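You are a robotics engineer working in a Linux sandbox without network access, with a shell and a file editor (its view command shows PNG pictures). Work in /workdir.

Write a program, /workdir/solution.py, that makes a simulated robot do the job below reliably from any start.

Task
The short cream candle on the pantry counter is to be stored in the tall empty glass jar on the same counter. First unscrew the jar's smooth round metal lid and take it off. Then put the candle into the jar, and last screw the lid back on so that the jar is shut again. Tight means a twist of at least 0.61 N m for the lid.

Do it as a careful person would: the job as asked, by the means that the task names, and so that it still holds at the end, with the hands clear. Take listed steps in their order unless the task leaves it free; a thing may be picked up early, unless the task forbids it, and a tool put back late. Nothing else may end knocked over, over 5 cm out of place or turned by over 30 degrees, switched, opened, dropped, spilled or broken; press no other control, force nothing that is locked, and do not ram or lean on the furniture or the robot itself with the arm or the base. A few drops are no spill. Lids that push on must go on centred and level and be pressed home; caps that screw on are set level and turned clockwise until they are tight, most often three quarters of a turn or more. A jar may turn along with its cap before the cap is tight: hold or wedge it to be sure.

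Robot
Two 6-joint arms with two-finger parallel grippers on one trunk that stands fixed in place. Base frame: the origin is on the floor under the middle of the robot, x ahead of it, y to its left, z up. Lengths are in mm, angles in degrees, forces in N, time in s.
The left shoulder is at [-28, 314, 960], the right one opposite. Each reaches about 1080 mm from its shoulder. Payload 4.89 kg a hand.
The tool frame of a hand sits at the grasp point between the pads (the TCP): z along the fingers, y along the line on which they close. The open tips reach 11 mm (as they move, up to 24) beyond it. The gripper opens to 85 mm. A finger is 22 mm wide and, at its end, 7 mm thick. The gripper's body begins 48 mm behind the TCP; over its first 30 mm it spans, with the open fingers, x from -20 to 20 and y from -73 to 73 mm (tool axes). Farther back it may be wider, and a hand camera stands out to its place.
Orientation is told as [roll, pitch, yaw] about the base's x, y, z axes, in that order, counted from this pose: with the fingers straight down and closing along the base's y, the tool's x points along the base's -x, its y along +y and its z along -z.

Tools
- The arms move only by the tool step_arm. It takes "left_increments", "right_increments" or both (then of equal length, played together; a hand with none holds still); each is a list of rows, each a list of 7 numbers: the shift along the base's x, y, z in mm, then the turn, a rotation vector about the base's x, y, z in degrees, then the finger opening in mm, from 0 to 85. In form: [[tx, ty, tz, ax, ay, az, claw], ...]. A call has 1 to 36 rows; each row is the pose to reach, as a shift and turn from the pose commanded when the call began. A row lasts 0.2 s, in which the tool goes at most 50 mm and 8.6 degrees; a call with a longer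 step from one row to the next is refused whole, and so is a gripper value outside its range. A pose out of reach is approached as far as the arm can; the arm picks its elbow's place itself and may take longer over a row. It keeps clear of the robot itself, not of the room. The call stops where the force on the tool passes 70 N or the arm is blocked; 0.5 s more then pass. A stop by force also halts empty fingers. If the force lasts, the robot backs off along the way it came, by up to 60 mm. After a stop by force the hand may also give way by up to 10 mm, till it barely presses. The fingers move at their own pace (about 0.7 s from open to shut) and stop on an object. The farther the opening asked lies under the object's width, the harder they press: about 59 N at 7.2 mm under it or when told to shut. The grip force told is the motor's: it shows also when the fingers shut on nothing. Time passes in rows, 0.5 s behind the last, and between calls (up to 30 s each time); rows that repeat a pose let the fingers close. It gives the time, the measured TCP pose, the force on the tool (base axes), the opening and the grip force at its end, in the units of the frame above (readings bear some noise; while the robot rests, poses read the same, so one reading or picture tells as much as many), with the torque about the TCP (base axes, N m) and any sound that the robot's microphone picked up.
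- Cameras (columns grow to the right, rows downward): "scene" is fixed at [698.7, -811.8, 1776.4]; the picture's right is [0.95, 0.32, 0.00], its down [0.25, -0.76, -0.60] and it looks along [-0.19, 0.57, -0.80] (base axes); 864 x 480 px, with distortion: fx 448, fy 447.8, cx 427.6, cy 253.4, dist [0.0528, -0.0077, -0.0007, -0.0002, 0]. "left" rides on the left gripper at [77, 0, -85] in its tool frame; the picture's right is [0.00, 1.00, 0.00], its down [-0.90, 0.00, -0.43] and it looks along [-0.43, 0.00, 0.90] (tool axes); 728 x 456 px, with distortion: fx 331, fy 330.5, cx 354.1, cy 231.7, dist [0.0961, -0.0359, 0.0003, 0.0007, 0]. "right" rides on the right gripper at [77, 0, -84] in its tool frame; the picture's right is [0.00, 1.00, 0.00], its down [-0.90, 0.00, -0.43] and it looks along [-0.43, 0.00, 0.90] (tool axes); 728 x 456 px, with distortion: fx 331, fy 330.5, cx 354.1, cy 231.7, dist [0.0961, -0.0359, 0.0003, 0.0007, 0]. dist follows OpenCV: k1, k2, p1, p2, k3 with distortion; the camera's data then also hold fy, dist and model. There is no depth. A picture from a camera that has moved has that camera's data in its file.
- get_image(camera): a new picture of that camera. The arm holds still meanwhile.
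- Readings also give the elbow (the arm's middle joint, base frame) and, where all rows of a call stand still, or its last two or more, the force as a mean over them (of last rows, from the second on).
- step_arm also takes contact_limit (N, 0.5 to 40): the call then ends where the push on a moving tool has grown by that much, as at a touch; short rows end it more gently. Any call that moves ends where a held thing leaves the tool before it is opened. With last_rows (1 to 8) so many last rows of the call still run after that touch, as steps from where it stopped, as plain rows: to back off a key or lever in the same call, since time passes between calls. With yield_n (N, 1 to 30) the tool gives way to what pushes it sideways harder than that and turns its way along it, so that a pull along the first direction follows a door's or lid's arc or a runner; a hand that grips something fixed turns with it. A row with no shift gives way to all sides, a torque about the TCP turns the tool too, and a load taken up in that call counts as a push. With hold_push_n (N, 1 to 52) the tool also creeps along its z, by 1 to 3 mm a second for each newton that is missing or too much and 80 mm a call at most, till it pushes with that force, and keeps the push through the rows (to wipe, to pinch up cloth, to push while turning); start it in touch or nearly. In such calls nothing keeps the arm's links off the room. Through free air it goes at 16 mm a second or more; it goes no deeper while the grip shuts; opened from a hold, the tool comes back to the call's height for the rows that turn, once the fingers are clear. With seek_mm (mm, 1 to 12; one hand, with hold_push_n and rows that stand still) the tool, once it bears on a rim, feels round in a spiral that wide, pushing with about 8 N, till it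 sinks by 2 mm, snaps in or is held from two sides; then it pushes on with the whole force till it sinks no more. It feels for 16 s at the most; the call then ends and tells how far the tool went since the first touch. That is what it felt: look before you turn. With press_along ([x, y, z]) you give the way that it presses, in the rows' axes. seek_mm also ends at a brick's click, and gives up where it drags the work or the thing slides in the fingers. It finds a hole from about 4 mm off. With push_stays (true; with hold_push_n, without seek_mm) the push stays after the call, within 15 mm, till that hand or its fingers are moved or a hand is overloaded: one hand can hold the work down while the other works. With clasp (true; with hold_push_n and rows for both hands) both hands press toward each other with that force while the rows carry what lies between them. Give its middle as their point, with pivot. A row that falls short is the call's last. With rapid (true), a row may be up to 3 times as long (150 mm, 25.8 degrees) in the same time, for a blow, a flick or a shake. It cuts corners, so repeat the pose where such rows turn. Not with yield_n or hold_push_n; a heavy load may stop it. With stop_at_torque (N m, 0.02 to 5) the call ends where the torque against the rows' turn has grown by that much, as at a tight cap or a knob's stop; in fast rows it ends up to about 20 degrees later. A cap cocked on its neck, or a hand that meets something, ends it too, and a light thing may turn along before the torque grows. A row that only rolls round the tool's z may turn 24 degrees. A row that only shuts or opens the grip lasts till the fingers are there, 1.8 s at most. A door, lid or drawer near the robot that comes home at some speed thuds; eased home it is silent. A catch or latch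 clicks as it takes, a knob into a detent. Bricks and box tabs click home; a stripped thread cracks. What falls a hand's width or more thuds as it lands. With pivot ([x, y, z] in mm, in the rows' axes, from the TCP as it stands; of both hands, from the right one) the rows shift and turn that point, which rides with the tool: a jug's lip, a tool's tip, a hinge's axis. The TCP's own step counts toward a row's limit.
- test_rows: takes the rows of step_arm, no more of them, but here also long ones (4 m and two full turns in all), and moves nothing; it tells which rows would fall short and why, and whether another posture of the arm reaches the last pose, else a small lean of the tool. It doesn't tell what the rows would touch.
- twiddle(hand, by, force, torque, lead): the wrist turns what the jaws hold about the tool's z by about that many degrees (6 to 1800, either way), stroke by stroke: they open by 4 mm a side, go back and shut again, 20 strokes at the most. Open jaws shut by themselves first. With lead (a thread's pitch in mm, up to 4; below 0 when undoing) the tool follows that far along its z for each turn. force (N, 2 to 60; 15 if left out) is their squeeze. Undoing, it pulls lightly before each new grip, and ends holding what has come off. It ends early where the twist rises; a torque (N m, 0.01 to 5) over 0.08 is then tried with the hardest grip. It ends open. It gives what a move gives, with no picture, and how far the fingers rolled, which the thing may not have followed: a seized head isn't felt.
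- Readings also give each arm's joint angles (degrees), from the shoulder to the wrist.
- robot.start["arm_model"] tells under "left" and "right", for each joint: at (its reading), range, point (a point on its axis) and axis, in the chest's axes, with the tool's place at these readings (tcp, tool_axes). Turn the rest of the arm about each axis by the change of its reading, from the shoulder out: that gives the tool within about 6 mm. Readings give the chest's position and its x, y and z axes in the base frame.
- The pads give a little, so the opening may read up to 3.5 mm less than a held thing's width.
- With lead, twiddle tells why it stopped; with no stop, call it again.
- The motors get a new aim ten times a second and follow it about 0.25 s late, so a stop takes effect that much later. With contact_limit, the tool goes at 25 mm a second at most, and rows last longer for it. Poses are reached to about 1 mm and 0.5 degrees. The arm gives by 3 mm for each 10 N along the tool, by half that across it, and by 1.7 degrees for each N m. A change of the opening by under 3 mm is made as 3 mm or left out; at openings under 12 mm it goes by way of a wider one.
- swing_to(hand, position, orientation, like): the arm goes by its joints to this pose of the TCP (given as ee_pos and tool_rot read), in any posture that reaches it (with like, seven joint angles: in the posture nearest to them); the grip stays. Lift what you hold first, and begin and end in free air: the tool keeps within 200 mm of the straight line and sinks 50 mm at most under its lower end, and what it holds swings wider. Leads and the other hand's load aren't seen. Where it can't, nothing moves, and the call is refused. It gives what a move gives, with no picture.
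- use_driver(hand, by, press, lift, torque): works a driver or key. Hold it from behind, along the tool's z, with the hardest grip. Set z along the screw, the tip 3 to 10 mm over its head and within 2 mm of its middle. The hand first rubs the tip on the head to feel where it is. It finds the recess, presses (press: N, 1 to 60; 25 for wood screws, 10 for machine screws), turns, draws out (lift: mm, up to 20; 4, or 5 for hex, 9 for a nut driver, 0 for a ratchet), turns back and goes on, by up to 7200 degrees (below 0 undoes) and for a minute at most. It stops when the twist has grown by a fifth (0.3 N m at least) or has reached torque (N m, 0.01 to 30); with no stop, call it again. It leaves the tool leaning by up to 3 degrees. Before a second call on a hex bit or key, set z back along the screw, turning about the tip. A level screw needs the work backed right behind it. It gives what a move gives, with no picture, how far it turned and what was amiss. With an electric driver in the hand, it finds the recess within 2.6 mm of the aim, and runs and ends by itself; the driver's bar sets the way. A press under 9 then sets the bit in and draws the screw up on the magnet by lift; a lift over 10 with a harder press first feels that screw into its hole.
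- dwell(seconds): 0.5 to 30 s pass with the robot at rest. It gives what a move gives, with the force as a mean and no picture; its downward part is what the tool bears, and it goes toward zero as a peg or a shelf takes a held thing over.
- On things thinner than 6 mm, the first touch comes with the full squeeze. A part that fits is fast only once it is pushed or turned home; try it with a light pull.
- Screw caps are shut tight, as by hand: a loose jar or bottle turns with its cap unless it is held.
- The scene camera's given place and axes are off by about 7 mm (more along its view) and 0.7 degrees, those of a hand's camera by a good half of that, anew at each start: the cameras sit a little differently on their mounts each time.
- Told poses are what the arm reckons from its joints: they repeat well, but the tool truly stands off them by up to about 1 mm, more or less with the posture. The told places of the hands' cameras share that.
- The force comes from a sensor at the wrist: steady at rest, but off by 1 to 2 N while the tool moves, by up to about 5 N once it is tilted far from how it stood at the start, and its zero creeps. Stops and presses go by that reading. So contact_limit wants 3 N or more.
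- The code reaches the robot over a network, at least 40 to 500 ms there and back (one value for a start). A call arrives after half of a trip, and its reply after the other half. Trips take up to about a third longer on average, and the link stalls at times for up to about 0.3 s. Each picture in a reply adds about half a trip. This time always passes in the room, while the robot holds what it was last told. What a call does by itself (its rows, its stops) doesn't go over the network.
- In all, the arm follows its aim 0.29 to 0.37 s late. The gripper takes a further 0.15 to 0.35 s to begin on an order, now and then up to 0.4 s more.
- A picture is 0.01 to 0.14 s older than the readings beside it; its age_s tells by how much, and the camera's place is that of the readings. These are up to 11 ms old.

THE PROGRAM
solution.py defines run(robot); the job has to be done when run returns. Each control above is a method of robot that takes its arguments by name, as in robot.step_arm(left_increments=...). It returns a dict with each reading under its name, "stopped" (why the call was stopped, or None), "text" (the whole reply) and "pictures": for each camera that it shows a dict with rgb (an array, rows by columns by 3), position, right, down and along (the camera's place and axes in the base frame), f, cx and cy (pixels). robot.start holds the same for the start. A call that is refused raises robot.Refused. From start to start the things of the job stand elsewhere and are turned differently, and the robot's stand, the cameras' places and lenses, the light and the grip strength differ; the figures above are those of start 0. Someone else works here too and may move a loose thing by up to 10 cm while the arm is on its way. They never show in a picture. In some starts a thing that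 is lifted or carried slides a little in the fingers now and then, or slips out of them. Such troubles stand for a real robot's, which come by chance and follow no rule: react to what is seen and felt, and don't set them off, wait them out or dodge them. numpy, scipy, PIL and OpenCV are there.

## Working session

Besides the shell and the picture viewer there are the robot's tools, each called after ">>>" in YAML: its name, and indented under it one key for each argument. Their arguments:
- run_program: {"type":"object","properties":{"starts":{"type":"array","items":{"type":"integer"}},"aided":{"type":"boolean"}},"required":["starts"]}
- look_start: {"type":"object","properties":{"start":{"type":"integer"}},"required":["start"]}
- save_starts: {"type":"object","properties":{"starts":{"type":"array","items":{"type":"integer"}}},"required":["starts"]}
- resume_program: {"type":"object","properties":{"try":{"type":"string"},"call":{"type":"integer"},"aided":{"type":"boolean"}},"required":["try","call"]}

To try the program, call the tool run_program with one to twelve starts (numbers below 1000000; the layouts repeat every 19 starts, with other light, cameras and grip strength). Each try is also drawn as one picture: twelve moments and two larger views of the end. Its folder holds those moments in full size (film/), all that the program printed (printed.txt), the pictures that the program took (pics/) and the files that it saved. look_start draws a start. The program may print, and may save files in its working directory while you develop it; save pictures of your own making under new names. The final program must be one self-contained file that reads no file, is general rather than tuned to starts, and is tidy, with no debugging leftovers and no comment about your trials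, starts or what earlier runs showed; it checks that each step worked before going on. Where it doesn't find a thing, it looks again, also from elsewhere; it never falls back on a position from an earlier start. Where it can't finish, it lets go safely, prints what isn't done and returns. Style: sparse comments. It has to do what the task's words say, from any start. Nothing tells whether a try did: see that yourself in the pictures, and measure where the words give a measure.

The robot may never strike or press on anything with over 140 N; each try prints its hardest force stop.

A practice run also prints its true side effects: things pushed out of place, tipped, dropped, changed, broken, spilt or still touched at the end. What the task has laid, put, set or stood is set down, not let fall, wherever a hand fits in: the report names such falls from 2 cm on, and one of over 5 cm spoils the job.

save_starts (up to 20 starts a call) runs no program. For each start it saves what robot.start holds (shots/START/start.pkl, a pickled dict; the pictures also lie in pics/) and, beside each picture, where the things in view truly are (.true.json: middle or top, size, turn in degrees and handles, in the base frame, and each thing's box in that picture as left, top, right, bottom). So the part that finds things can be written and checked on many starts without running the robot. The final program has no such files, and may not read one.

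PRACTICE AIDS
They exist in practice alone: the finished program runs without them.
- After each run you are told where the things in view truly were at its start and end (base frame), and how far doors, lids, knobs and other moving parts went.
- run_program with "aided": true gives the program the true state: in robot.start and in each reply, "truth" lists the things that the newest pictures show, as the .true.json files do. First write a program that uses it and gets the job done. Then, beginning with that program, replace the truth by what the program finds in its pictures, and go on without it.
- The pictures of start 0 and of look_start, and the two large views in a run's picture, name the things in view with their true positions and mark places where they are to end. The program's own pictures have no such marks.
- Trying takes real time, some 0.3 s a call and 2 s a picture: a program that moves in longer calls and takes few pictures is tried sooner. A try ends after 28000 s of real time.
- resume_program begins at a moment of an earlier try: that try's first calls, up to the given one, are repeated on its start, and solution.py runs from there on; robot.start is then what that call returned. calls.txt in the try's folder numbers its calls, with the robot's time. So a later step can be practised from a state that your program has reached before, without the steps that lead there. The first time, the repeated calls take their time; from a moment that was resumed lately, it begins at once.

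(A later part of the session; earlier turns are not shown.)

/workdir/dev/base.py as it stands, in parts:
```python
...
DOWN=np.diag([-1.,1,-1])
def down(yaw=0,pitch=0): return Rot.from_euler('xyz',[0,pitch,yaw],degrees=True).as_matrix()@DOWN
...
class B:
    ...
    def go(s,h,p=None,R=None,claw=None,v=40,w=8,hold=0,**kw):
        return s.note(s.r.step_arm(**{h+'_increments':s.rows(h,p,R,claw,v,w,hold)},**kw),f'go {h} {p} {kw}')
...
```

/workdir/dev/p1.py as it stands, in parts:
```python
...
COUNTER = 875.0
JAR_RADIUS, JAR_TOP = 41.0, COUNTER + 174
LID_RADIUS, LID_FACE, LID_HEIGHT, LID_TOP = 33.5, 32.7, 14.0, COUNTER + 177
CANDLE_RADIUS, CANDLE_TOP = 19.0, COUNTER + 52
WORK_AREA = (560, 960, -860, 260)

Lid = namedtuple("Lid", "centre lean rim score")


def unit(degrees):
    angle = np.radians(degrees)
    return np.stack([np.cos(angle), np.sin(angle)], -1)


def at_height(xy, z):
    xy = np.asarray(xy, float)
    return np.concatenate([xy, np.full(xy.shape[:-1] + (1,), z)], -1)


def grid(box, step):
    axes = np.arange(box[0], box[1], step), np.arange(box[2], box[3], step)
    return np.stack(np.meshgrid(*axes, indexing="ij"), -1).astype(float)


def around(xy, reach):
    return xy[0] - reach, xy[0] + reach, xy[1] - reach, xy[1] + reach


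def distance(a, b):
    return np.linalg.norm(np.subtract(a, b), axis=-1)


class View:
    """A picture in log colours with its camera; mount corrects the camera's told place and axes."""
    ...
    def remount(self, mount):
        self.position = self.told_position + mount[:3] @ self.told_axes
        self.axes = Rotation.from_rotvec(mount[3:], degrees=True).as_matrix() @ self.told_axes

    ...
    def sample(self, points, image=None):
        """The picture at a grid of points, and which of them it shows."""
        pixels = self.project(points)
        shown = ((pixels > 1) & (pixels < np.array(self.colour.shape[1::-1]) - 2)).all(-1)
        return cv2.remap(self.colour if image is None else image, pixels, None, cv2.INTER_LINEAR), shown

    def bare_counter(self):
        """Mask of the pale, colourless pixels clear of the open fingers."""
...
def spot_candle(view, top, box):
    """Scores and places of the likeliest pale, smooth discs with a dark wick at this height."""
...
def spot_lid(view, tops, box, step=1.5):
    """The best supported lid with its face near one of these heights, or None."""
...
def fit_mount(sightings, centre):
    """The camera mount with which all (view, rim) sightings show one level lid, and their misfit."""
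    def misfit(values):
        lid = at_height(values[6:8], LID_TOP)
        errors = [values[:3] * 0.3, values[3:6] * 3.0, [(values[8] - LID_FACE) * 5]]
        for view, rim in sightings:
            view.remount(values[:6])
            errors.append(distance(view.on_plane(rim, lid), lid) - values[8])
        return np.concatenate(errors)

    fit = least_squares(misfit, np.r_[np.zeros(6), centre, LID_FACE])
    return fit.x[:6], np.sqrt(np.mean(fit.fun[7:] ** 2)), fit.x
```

View /workdir/dev/m.jpg

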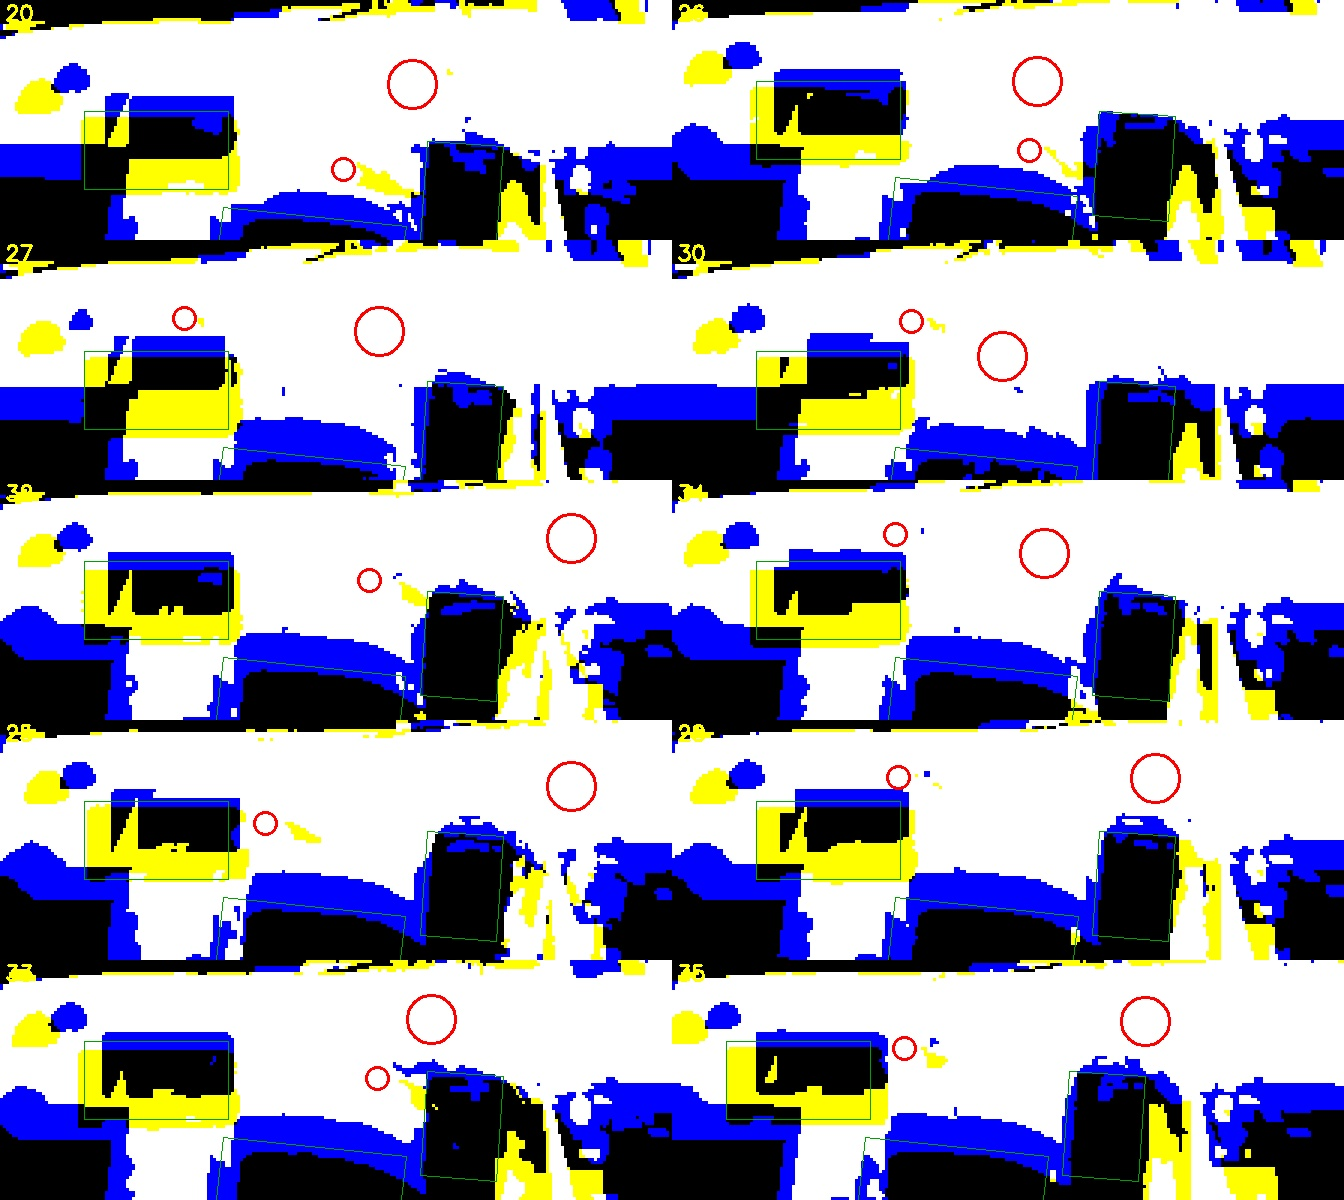

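```bash
cd /workdir/dev; python - <<'E'
s=open('p1.py').read()
s=s.replace("    return fit.x[:6], np.sqrt(np.mean(fit.fun[7:] ** 2)), fit.x\n","    return fit.x[:6], np.sqrt(np.mean(fit.fun[7:] ** 2))\n")
s=s.replace('''WORK_AREA = (560, 960, -860, 260)
''','''WORK_AREA = (560, 960, -860, 260)

# Under the shelf, beyond x = LANE, the right hand stays at LOW; HIGH carries things over the jar.
LANE, LOW, HIGH = 745.0, 1085.0, 1140.0
HOVER = 28.0
LID_GRIP = 4.5
CANDLE_GRIP = 4.0
JAR_GRIP = COUNTER + 100
OPEN, SHUT, ON_LID, ON_CANDLE = 85.0, 0.0, 64.0, 34.0
STROKE_END, LEAD = 85.0, 4.0
TIGHT, TIGHT_ENOUGH = 0.9, 0.7

# Outlines of the hands from above as discs: ahead, to the left, radius.
RIGHT_OUTLINE = np.array([[0, 0, 45], [0, 53, 20], [0, -53, 20], [-72, 0, 27], [35, 0, 30]])
LEFT_OUTLINE = np.array([[0, 46, 12], [0, -46, 12], [-35, 53, 20], [-35, -53, 20], [-65, 53, 20], [-65, -53, 20],
                         [-100, 0, 50], [-160, 0, 50], [-220, 0, 50]])
FINGERS_DOWN = np.diag([-1.0, 1, -1])
''')
s=s.replace("\n\ndef unit(",'''

class Trouble(Exception):
    """The job can't go on."""


class Slipped(Exception):
    """The right hand has lost what it carried."""


def unit(''',1)
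s+='''

def placed(outline, xy, yaw):
    """Centres of an outline's discs for a hand at xy, turned by yaw."""
    return np.asarray(xy)[..., None, :] + outline[:, :1] * unit(yaw) + outline[:, 1:2] * unit(yaw + 90)


class FreeSpace:
    """Where the pictures show bare counter, and where the sight lines to it pass at hand height."""
    STEP = 5

    def __init__(self):
        self.cells = grid(WORK_AREA, self.STEP)
        self.bare = np.zeros(self.cells.shape[:2], bool)
        self.open = self.bare.copy()
        self.front = WORK_AREA[1]

    def add(self, view):
        mask = view.bare_counter()
        for z, layer in ((COUNTER, self.bare), (COUNTER + 85, self.open)):
            value, shown = view.sample(at_height(self.cells, z), mask)
            layer |= (value > 0) & shown

    def note_support(self, xy, radius):
        """A thing that stands on the counter shows that the front edge lies before it."""
        self.front = min(self.front, xy[0] - radius)

    def _gaps(self, free, points):
        gaps = (ndimage.distance_transform_edt(free) - 0.5) * self.STEP
        index = (points - self.cells[0, 0]) / self.STEP
        return ndimage.map_coordinates(gaps, np.moveaxis(index, -1, 0), order=1, mode="nearest")

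    def gap_on_counter(self, points):
        return self._gaps(self.bare & (self.cells[..., 0] > self.front), points)

    def gap_for_hand(self, outline, xy, yaw, discs=()):
        """Least room between the hand and tall things: those seen, and the given (centre, radius) discs."""
        points = placed(outline, xy, yaw)
        gaps = self._gaps(self.bare | self.open | (self.cells[..., 0] < self.front), points) - 10
        for centre, radius in discs:
            gaps = np.minimum(gaps, distance(points, centre) - radius)
        return (gaps - outline[:, 2]).min(-1)


class Hand:
    def __init__(self, robot, name, readings):
        self.robot, self.name, self.readings = robot, name, readings
        self.claw = OPEN
        self.carrying = False

    def read(self, key):
        return np.array(self.readings[f"{self.name}_{key}"], float)

    @property
    def position(self):
        return self.read("ee_pos")

    @property
    def turn(self):
        return Rotation.from_euler("xyz", self.read("tool_rot"), degrees=True)

    @property
    def yaw(self):
        return self.read("tool_rot")[2]

    def holds(self, width):
        return self.read("finger_force") > 5 and -4.5 < self.read("gripper_width") - width < 4

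    def nudge(self, shift=(0, 0, 0), turn=(0, 0, 0), pace=40.0, spin=8.0, hold=0, **limits):
        """Shifts and turns the tool in even rows; tells why it stopped short, if it did."""
        change = np.r_[shift, turn].astype(float)
        count = int(np.ceil(max(np.linalg.norm(shift) / pace, np.linalg.norm(turn) / spin, 1)))
        shares = np.minimum(np.arange(1, count + hold + 1) / count, 1)
        for first in range(0, len(shares), 36):
            done = shares[first - 1] if first else 0
            rows = [[*(change * (share - done)).tolist(), self.claw] for share in shares[first:first + 36]]
            self.readings.update(self.robot.step_arm(**{f"{self.name}_increments": rows}, **limits))
            if self.carrying and self.read("finger_force") < 5:
                self.carrying = False
                raise Slipped()
            if self.readings["stopped"]:
                return self.readings["stopped"]
        return None

    def feel_to(self, position, angles=None, **options):
        turn = (0, 0, 0)
        if angles is not None:
            turn = (Rotation.from_euler("xyz", angles, degrees=True) * self.turn.inv()).as_rotvec(degrees=True)
        return self.nudge(np.subtract(position, self.position), turn, **options)

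    def go_to(self, position, angles=None, **options):
        stopped = self.feel_to(position, angles, hold=1, **options)
        if stopped or distance(self.position, position) > 6:
            raise Trouble(f"the {self.name} hand didn't get to {np.round(position)}: {stopped or 'out of reach'}")

    def go_down(self, xy=None, z=None, yaw=None, **options):
        """Goes there with the fingers straight down; what isn't given stays."""
        xy = self.position[:2] if xy is None else xy
        z = self.position[2] if z is None else z
        self.go_to([*xy, z], [0, 0, self.yaw if yaw is None else yaw], **options)

    def feel_height(self, z, force=4, pace=2.0):
        return self.feel_to([*self.position[:2], z], pace=pace, contact_limit=force)

    def set_claw(self, claw):
        self.claw, self.carrying = claw, False
        self.nudge(hold=3)


class Job:
    def __init__(self, robot):
        self.robot = robot
        self.readings = dict(robot.start)
        self.left, self.right = (Hand(robot, name, self.readings) for name in ("left", "right"))
        self.mount = np.zeros(6)
        self.space = FreeSpace()
        self.views = []
        self.jar = self.candle = self.lid = self.left_yaw = None

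    # Looking and getting about

    def look(self):
        view = View(self.robot.get_image(camera="right")["pictures"]["right"], self.mount)
        if self.right.claw == OPEN:
            self.space.add(view)
        return view

    def lane_point(self, xy):
        """The place in front of the shelf from which xy is reached, passing the jar on xy's side."""
        if xy[0] <= LANE or self.jar is None or distance(xy, self.jar) < 30:
            return np.array(xy, float)
        side = xy[1] - self.jar[1]
        return np.array([LANE, self.jar[1] + np.copysign(max(abs(side), 100), side if abs(side) > 60 else -1)])

    def travel(self, xy, z, yaw):
        """Takes the right hand over the things on the counter to a place at height z (LOW or more)."""
        hand = self.right
        if hand.position[2] < LOW - 10:
            hand.go_down(z=LOW, pace=30)
        if distance(hand.position[:2], xy) > 30:
            out, back = self.lane_point(hand.position[:2]), self.lane_point(xy)
            if distance(out, hand.position[:2]) > 1:
                hand.go_down(out, LOW, pace=30)
            if hand.position[2] < HIGH - 10:
                hand.go_down(z=HIGH, pace=30)
            hand.go_down(back, max(z, HIGH), yaw, pace=30)
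            if distance(back, xy) > 1:
                hand.go_down(z=z)
        hand.go_down(xy, z, yaw, pace=30)

    def survey(self, second_round=False):
        """Yields views along the counter."""
        for y in (130, -130, -390, -650) if second_round else (-520, -260, 0):
            self.travel((690, y) if second_round else (640, y), 1170 if second_round else 1230, 30 * second_round)
            yield self.look()

    def held_jar(self):
        """The jar and the hand that holds it, as discs."""
        return [(self.jar, JAR_RADIUS), *zip(placed(LEFT_OUTLINE, self.jar, self.left_yaw), LEFT_OUTLINE[:, 2])]

    def best_yaw(self, xy):
        yaws = np.arange(-STROKE_END, STROKE_END + 1, 5)
        gaps = np.array([self.space.gap_for_hand(RIGHT_OUTLINE, xy, yaw, self.held_jar()) for yaw in yaws])
        return yaws[np.argmax(np.minimum(gaps, 25) - 0.03 * abs(yaws))]

    # The jar

    def find_jar(self):
        for second_round in (False, True):
            self.views = list(self.survey(second_round))
            lids = [spot_lid(view, (LID_TOP - 6, LID_TOP + 6), WORK_AREA) for view in self.views]
            for lid in sorted(filter(None, lids), key=lambda lid: -lid.score):
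                if self.measure_jar(lid.centre[:2]):
                    return
        raise Trouble("the jar wasn't found")

    def measure_jar(self, xy):
        """Looks at the lid from three poses, which also shows how the camera sits on its mount."""
        for _ in range(3):
            sightings = []
            for above, yaw in ((70, 0), (HOVER, STROKE_END), (HOVER, 0)):
                self.jar = xy
                self.travel(xy, LID_TOP + above, yaw)
                view = self.look()
                lid = spot_lid(view, (LID_TOP - 6, LID_TOP, LID_TOP + 6), around(xy, 150))
                if lid is None:
                    break
                xy = lid.centre[:2]
                sightings.append((view, lid.rim))
            if not sightings:
                return False
            if len(sightings) == 3:
                mount, misfit = fit_mount(sightings, xy)
                if misfit < 0.45:
                    self.mount = mount
                    self.views += [view for view, _ in sightings]
                    self.space.note_support(xy, JAR_RADIUS)
                    return True
        return False

    def lid_on_jar(self):
        return spot_lid(self.look(), (LID_TOP + 1,), around(self.jar, 150))

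    def jar_stays(self, tolerance):
        lid = self.lid_on_jar()
        return lid is not None and distance(lid.centre[:2], self.jar) < tolerance

    def hold_jar(self):
        for _ in range(4):
            lid = self.lid_on_jar()
            if lid is None:
                self.find_jar()
                continue
            self.jar = lid.centre[:2]
            self.right.go_down(self.jar)
            if self.try_holding_jar():
                return
            self.release_jar()
        raise Trouble("the left hand couldn't take hold of the jar")

    def try_holding_jar(self):
        yaws = np.arange(-50, 1, 5)
        gaps = np.array([self.space.gap_for_hand(LEFT_OUTLINE, self.jar, yaw) for yaw in yaws])
        self.left_yaw = yaws[np.argmax(np.minimum(gaps, 8) - 0.1 * abs(yaws + 35))]
        ahead, angles = unit(self.left_yaw), [0, 90, self.left_yaw + 180]
        angles = (Rotation.from_euler("xyz", angles, degrees=True) * Rotation.identity()).as_euler("xyz", degrees=True)
        self.left.go_to([*(self.jar - 220 * ahead), JAR_GRIP], sideways(self.left_yaw))
        for back in (130, 66):
            self.left.go_to([*(self.jar - back * ahead), JAR_GRIP], sideways(self.left_yaw), pace=20)
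            if not self.jar_stays(2.5):
                return False
        if self.left.feel_to([*self.jar, JAR_GRIP], pace=4, hold=1, contact_limit=6) or not self.jar_stays(8):
            return False
        self.left.set_claw(SHUT)
        lid = self.lid_on_jar()
        if not self.left.holds(2 * JAR_RADIUS - 1) or lid is None or distance(lid.centre[:2], self.jar) > 8:
            return False
        self.jar = lid.centre[:2]
        return True

    def release_jar(self):
        self.left.set_claw(OPEN)
        ahead = unit(self.left_yaw)
        way = 220 + (self.left.position[:2] - self.jar) @ ahead
        self.left.nudge([*(-min(way, 70) * ahead), 0], pace=6)
        self.left.nudge([*(-max(way - 70, 0) * ahead), 0])

    # The lid

    def grip_lid_on_jar(self, top, yaw):
        hand = self.right
        hand.go_down(self.jar, yaw=yaw)
        if hand.feel_to([*self.jar, top + LID_GRIP], pace=5, hold=1, contact_limit=8):
            raise Trouble("the fingers met something beside the lid")
        rest = hand.read("ft_torque")[2]
        hand.set_claw(SHUT)
        if not hand.holds(2 * LID_RADIUS):
            raise Trouble("the fingers didn't close on the lid")
        return rest

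    def unscrew(self):
        """Turns the lid stroke by stroke till a light pull lifts it; ends holding it."""
        hand, turned, press = self.right, 0, {}
        for _ in range(8):
            rest = self.grip_lid_on_jar(LID_TOP + min(turned * LEAD / 360, 4), -STROKE_END)
            hand.nudge([0, 0, 50 * LEAD / 360], [0, 0, 50], spin=3, hold=2, **press)
            if abs(hand.read("ft_torque")[2] - rest) > 0.5:
                # Still stiff: the jar turns along, so the next try presses it on the counter.
                press = {"hold_push_n": 35}
            else:
                press = {}
                left_over = STROKE_END - hand.yaw
                hand.feel_to(hand.position + [0, 0, left_over * LEAD / 360], [0, 0, STROKE_END])
                turned += 2 * STROKE_END
            if turned > 200:
                seat = hand.position[2]
                hand.set_claw(ON_LID)
                if not hand.feel_height(seat + 14, force=6, pace=1) and hand.holds(2 * LID_RADIUS):
                    hand.carrying = True
                    return
                hand.nudge([0, 0, seat - hand.position[2]])
            hand.set_claw(OPEN)
        raise Trouble("the lid didn't come off")

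    def parking_place(self, avoid):
        """Place and yaw at which the right hand has most room to set something down."""
        spots = grid((self.space.front, self.space.front + 200, self.jar[1] - 520, self.jar[1] - 100), 10).reshape(-1, 2)
        room = self.space.gap_on_counter(spots) - 55
        for xy in avoid:
            room = np.minimum(room, distance(spots, xy) - 90)
        yaws = np.array([0, 45, STROKE_END, -45])
        gaps = np.array([self.space.gap_for_hand(RIGHT_OUTLINE, spots, yaw, self.held_jar()) for yaw in yaws])
        merit = (np.minimum(np.minimum(gaps, room), 30) - 0.03 * distance(spots, self.jar)
                 - 0.03 * abs(yaws)[:, None] - 3 * (spots[:, 0] > LANE))
        yaw, spot = np.unravel_index(merit.argmax(), merit.shape)
        return spots[spot], yaws[yaw]

    def set_down(self, xy, yaw, rest):
        """Lowers what the right hand holds till it touches, near height rest, and lets go."""
        hand = self.right
        self.travel(xy, LOW, yaw)
        hand.go_down(z=rest + 70, pace=20)
        hand.feel_height(rest + 12, pace=4) or hand.feel_height(rest - 15, pace=1.5)
        if hand.position[2] > rest + 25:
            return False
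        hand.set_claw(OPEN)
        hand.go_down(z=hand.position[2] + 40, pace=15)
        return True

    def park_lid(self):
        avoid = [] if self.candle is None else [self.candle]
        for _ in range(4):
            xy, yaw = self.parking_place(avoid)
            self.lid = xy
            self.travel(xy, LOW, yaw)
            candles = [at for score, at in spot_candle(self.look(), CANDLE_TOP, around(xy, 90)) if score > 0.35]
            if not candles and self.set_down(xy, yaw, COUNTER + LID_HEIGHT + LID_GRIP):
                return
            avoid += candles or [xy]
        raise Trouble("there was no free place for the lid")

    def open_jar(self):
        self.candle = next(iter(self.candle_guesses(self.views)), None)
        if self.candle is not None:
            self.space.note_support(self.candle, CANDLE_RADIUS)
        self.unscrew()
        try:
            self.park_lid()
        except Slipped:
            self.right.set_claw(OPEN)

    # Taking things from the counter

    def candle_guesses(self, views):
        found = []
        for view in views:
            view.remount(self.mount)
            found += spot_candle(view, CANDLE_TOP, WORK_AREA)
        guesses = []
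        for score, xy in sorted(found, key=lambda peak: -peak[0]):
            if score > 0.25 and all(distance(xy, other) > 50 for other in [self.jar, *guesses]):
                guesses.append(xy)
        return guesses

    def see_candle(self, view, box):
        found = [xy for score, xy in spot_candle(view, CANDLE_TOP, box) if score > 0.33 and distance(xy, self.jar) > 50]
        return found[0] if found else None

    def see_loose_lid(self, view, box):
        lid = spot_lid(view, (COUNTER + LID_HEIGHT,), box)
        return lid.centre[:2] if lid else None

    def search(self, see, guess):
        """Where see finds its thing: from above the guess, else from along the counter and round the jar."""
        if guess is not None:
            self.travel(guess, LOW, 0)
            found = see(self.look(), around(guess, 160))
            if found is not None:
                return found
        for views in (self.survey(), self.views_round_jar(), self.survey(True)):
            for view in views:
                found = see(view, WORK_AREA)
                if found is not None:
                    return found
        return None

    def views_round_jar(self):
        for yaw in (STROKE_END, -STROKE_END):
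            self.travel(self.jar, HIGH, yaw)
            yield self.look()

    def line_up(self, see, xy, top):
        """Brings the open fingers just over the thing; tells its last seen place and whether it lies between them."""
        hand = self.right
        self.travel(xy, LOW, self.best_yaw(xy))
        for z in (LOW, top + HOVER, top + HOVER, top + HOVER):
            if z < hand.position[2] - 10:
                hand.go_down(xy, yaw=self.best_yaw(xy))
                if hand.feel_height(z, force=8, pace=5):
                    return xy, False
            found = see(self.look(), around(xy, 160))
            if found is None or distance(found, xy) > 15:
                return xy if found is None else found, False
            xy = found
            if z < LOW and distance(xy, hand.position[:2]) < 4:
                return xy, True
            hand.go_down(xy)
        return xy, False

    def take(self, name, see, guess, top, grip_height, claw, width):
        """Finds a thing on the counter and closes the right hand on it; tells where it stood."""
        hand = self.right
        for _ in range(6):
            guess = self.search(see, guess)
            if guess is None:
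                raise Trouble(f"the {name} wasn't found")
            guess, ready = self.line_up(see, guess, top)
            if ready:
                hand.go_down(guess)
                if not hand.feel_height(grip_height, force=5, pace=3):
                    hand.set_claw(claw)
                    if hand.holds(width):
                        hand.carrying = True
                        return guess
                    hand.set_claw(OPEN)
        raise Trouble(f"the {name} couldn't be picked up")

    # The candle

    def candle_in_jar(self):
        self.travel(self.jar + [0, -77], HIGH - 30, -STROKE_END)
        return any(score > 0.25 for score, _ in spot_candle(self.look(), CANDLE_TOP + 4, around(self.jar, 42)))

    def store_candle(self):
        hand, grip = self.right, CANDLE_TOP + CANDLE_GRIP
        deepest = JAR_TOP + 24.5
        for _ in range(4):
            self.candle = self.take("candle", self.see_candle, self.candle, CANDLE_TOP, grip, ON_CANDLE, 2 * CANDLE_RADIUS)
            yaw = hand.yaw
            try:
                self.travel(self.jar, HIGH, yaw)
                hand.feel_height(deepest, pace=3)
                if hand.position[2] > deepest + 6:
                    hand.go_down(z=HIGH, pace=15)
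                    if not self.set_down(self.candle, yaw, grip):
                        raise Trouble("the candle neither went in nor could be set down")
                    continue
                hand.set_claw(52.0)
                landed = "thud" in self.readings["text"]
                hand.go_down(z=HIGH - 30, pace=15)
            except Slipped:
                landed = False
            hand.set_claw(OPEN)
            if self.candle_in_jar() or landed:
                self.candle = None
                return
        raise Trouble("the candle didn't get into the jar")

    # Shutting the jar

    def seat_lid(self):
        """Sets the held lid level on the neck; if it sits badly in the fingers, parks it again."""
        hand = self.right
        self.travel(self.jar, LID_TOP + 50, STROKE_END)
        face = hand.position[2] - LID_GRIP
        lid = spot_lid(self.look(), (face - 4, face + 3), around(self.jar, 60))
        if lid is None or lid.lean > 4 or abs(lid.centre[2] - face) > 5 or distance(lid.centre[:2], self.jar) > 8:
            self.park_lid()
            return
        hand.nudge([*(self.jar - lid.centre[:2]), LID_TOP + 16 - lid.centre[2]], pace=8, hold=1)
        hand.feel_height(hand.position[2] - 18, pace=1)
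        hand.set_claw(OPEN)

    def screw_down(self, top):
        """Turns the seated lid till it is tight; tells the turn made and the twist reached."""
        hand, turned = self.right, 0
        for _ in range(6):
            rest = self.grip_lid_on_jar(max(top - turned * LEAD / 360, LID_TOP), STROKE_END)
            start = hand.yaw
            stopped = hand.nudge(turn=[0, 0, -STROKE_END - start], spin=5, hold_push_n=5, stop_at_torque=0.2)
            twists = [hand.read("ft_torque")[2] - rest]
            stalled = False
            while stopped and twists[-1] < TIGHT and hand.yaw > -STROKE_END - 5 and not stalled:
                hand.nudge(turn=[0, 0, -3], hold=2)
                twists.append(hand.read("ft_torque")[2] - rest)
                stalled = len(twists) > 5 and twists[-1] > TIGHT_ENOUGH and twists[-1] < twists[-5] + 0.05
            turned += start - hand.yaw
            hand.set_claw(OPEN)
            if twists[-1] >= TIGHT or stalled:
                break
        return turned, twists[-1]

    def shut_jar(self):
        hand, top = self.right, COUNTER + LID_HEIGHT
        for _ in range(5):
            try:
                self.lid = self.take("lid", self.see_loose_lid, self.lid, top, top + LID_GRIP + 1, ON_LID, 2 * LID_RADIUS)
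                self.seat_lid()
            except Slipped:
                hand.set_claw(OPEN)
            self.travel(self.jar, LID_TOP + HOVER + 4, STROKE_END)
            lid = self.lid_on_jar()
            if lid is None:
                continue
            turned, twist = self.screw_down(lid.centre[2])
            hand.go_down(z=LID_TOP + HOVER, pace=10)
            hand.go_down(yaw=0)
            lid = self.lid_on_jar()
            print(f"The lid was turned by {turned:.0f} degrees to a twist of {twist:.2f} N m.")
            if twist >= TIGHT_ENOUGH and lid and lid.lean < 3 and lid.centre[2] < LID_TOP + 2.5:
                return
            raise Trouble("the lid isn't tight")
        raise Trouble("the lid couldn't be put back")

    # Beginning and end

    def take_stations(self):
        self.left.go_down((430, 330), 1240, 0)
        self.right.go_down((640, -520), 1230, 0)
        self.readings.update(self.robot.swing_to(hand="left", position=[450, 200, 1120], orientation=sideways(-35),
                                                 like=[20, 10, 0, 120, 40, -70, 0]))

    def let_go(self):
        hand = self.right
        if hand.carrying:
            xy, yaw = self.parking_place([xy for xy in (self.candle, self.lid) if xy is not None])
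            self.set_down(xy, yaw, CANDLE_TOP if hand.claw == ON_CANDLE else COUNTER + LID_HEIGHT + LID_GRIP)
        hand.set_claw(OPEN)
        if self.left_yaw is not None:
            self.release_jar()
        self.travel((540, -420), 1200, 0)


def sideways(yaw):
    """Roll, pitch and yaw of a hand that points level toward yaw with its camera on top."""
    return [180.0, 90.0, float(yaw)]


def run(robot):
    job = Job(robot)
    steps = [("getting ready", job.take_stations), ("finding the jar", job.find_jar), ("holding the jar", job.hold_jar),
             ("taking the lid off", job.open_jar), ("putting the candle in", job.store_candle),
             ("screwing the lid on", job.shut_jar)]
    try:
        while steps:
            steps[0][1]()
            steps.pop(0)
        print("The candle is in the jar and the lid is tight.")
    except (Trouble, robot.Refused) as trouble:
        print(f"Stopped, as {trouble}. Not done: {', '.join(name for name, _ in steps)}.")
    try:
        job.let_go()
    except (Trouble, Slipped, robot.Refused) as trouble:
        print(f"The hands couldn't be taken clear: {trouble}")
'''
open('sol.py','w').write(s)
E
python - <<'E'
import sys;sys.path.insert(0,'/workdir/dev')
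from base import *
for c in ([180,90,-35],[0,90,145],[0,-90,-35],[180,-90,145],[180,-90,-35],[0,-90,145]):
    print(c,np.abs(Rot.from_euler('xyz',c,degrees=True).as_matrix()@DOWN-side(-35)).max().round(3))
E
```

```text
[180, 90, -35] 0.0
[0, 90, 145] 0.0
[0, -90, -35] 2.0
[180, -90, 145] 2.0
[180, -90, -35] 2.0
[0, -90, 145] 2.0
```

```bash
cd /workdir/dev; python - <<'E'
s=open('sol.py').read()
s=s.replace("FINGERS_DOWN = np.diag([-1.0, 1, -1])\n","")
s=s.replace('''        ahead, angles = unit(self.left_yaw), [0, 90, self.left_yaw + 180]
        angles = (Rotation.from_euler("xyz", angles, degrees=True) * Rotation.identity()).as_euler("xyz", degrees=True)
''','''        ahead = unit(self.left_yaw)
''')
open('sol.py','w').write(s)
E
cat > wrap.py <<'E'


# ---- dev wrapper
import sys, pickle, traceback
_LOG = []
def _log(*a):
    _LOG.append(' '.join(map(str, a)))
    open('log.txt', 'a').write(_LOG[-1] + '\n')
def _r(v, n=1):
    return np.round(np.array(v, float), n).tolist()
class _Spy:
    def __init__(s, r):
        s._r = r; s.start = r.start; s.Refused = r.Refused; s.n = 0; s.T = {}; s.pics = []
    def __getattr__(s, name):
        def call(**k):
            s.n += 1
            st = [f.name for f in traceback.extract_stack()[:-1] if f.name not in ('nudge', 'feel_to', 'go_to', 'go_down', 'run', '_run', '<module>', '<listcomp>')][-3:]
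            rep = getattr(s._r, name)(**k)
            t = rep.get('truth')
            if t:
                for x in (t['things'] if isinstance(t, dict) else t): s.T[x['name']] = x
            tr = ' '.join('%s%s/%s/%s' % (n[0] if n != 'empty jar' else 'j', [int(v) for v in s.T[n]['centre']], s.T[n].get('yaw'), s.T[n].get('tilt')) for n in ('empty jar', 'lid', 'candle') if n in s.T)
            if name == 'get_image':
                _log(s.n, 'PIC', len(s.pics), '>'.join(st), tr)
                s.pics.append(dict(pic=rep['pictures'][k['camera']], truth=dict(s.T), tag='>'.join(st), n=s.n, cam=k['camera']))
            else:
                h = 'left' if 'left_increments' in k or k.get('hand') == 'left' else 'right'
                extra = [l for l in rep['text'].split('\n') if l and not l.startswith(('left', 'right', 'chest', 'time', 'stopped'))]
                _log(s.n, h[0].upper(), '>'.join(st), {a: b for a, b in k.items() if 'increments' not in a} or '', 't%.0f' % rep['time_s'], _r(rep[h + '_ee_pos']), _r(rep[h + '_tool_rot']),
                     'F', _r(rep[h + '_ft_force']), 'Mz', rep[h + '_ft_torque'][2], 'w', rep[h + '_gripper_width'], rep[h + '_finger_force'], rep.get('stopped') or '', extra or '')
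            return rep
        return call
def _spy(fn, fmt):
    def f(*a, **k):
        r = fn(*a, **k)
        _log('     =', fn.__name__, fmt(r))
        return r
    return f
spot_lid = _spy(spot_lid, lambda l: l and (_r(l.centre), 'lean %.1f n %d score %.0f' % (l.lean, len(l.rim), l.score)))
spot_candle = _spy(spot_candle, lambda c: [(round(s, 2), _r(x, 0)) for s, x in c])
fit_mount = _spy(fit_mount, lambda r: (_r(r[0]), round(r[1], 2)))
Job.parking_place = _spy(Job.parking_place, str)
_run = run
def run(robot):
    spy = _Spy(robot)
    try:
        _run(spy)
    finally:
        if SAVE: pickle.dump(spy.pics, open('shots.pkl', 'wb'))
E
cat > mk.sh <<'E'
#!/bin/sh
# mk.sh dev [save] | final
cd /workdir/dev
if [ "$1" = final ]; then cp sol.py ../solution.py; else (cat sol.py wrap.py; echo "SAVE = ${2:-0}"; [ -n "$3" ] && cat $3) > ../solution.py; fi
python -m py_compile ../solution.py && rm -rf ../__pycache__
E
chmod +x mk.sh; ./mk.sh dev 1; rm -f ../runs/00[2349]_start0/shots.pkl; df -h /workdir | tail -1
```

```text
/dev/vda        252G  2.0G   80G   3% /
```

>>> run_program:
  starts: [39]
  aided: true

```text
start 39: the program ran to its end; ended at 286 s after 135 calls; force stops 0; side effects: none; picture: runs/013_start39/film.png
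truly, at the start (base frame, mm): empty jar middle [700.0, -172.0, 962.0], turned 168.0 degrees; candle middle [843.0, -287.0, 901.0], turned 154.0 degrees
truly, at the end (base frame, mm): empty jar middle [701.0, -171.0, 962.0], turned 168.0 degrees; candle middle [698.0, -161.0, 905.0], turned 151.0 degrees; lid middle [701.0, -171.0, 1046.0], turned -54.0 degrees; baking cupboard latch middle [645.0, -18.0, 733.0], turned to -0.0 degrees (shut 0.0, open 90.0); microwave start button middle [826.0, 76.0, 949.0], slid to -0.0 (shut 0.0, open 3.0); microwave timer dial middle [819.0, 94.0, 1012.0], turned to 0.0 degrees (shut 0.0, open 180.0); microwave stop button middle [826.0, 113.0, 949.0], slid to -0.0 (shut 0.0, open 3.0); slotted wooden block middle [887.0, -90.0, 975.0], turned -94.0 degrees; bread roll middle [810.0, -545.0, 902.0]
truly, parts that move: microwave timer dial turns from 0 (shut) to 180 (open) degrees: 0 at the start, 0 to 0 on the way, 0 at the end; microwave stop button slides from 0 (shut) to 3 (open) mm: -0 at the start, -0 to -0 on the way, -0 at the end; microwave door turns from 0 (shut) to 95 (open) degrees: 0 at the start, 0 to 0 on the way, 0 at the end; microwave start button slides from 0 (shut) to 3 (open) mm: -0 at the start, -0 to -0 on the way, -0 at the end; baking cupboard latch turns from 0 (shut) to 90 (open) degrees: -0 at the start, -0 to -0 on the way, -0 at the end
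The lid was turned by 264 degrees to a twist of 0.98 N m.
The candle is in the jar and the lid is tight.
```

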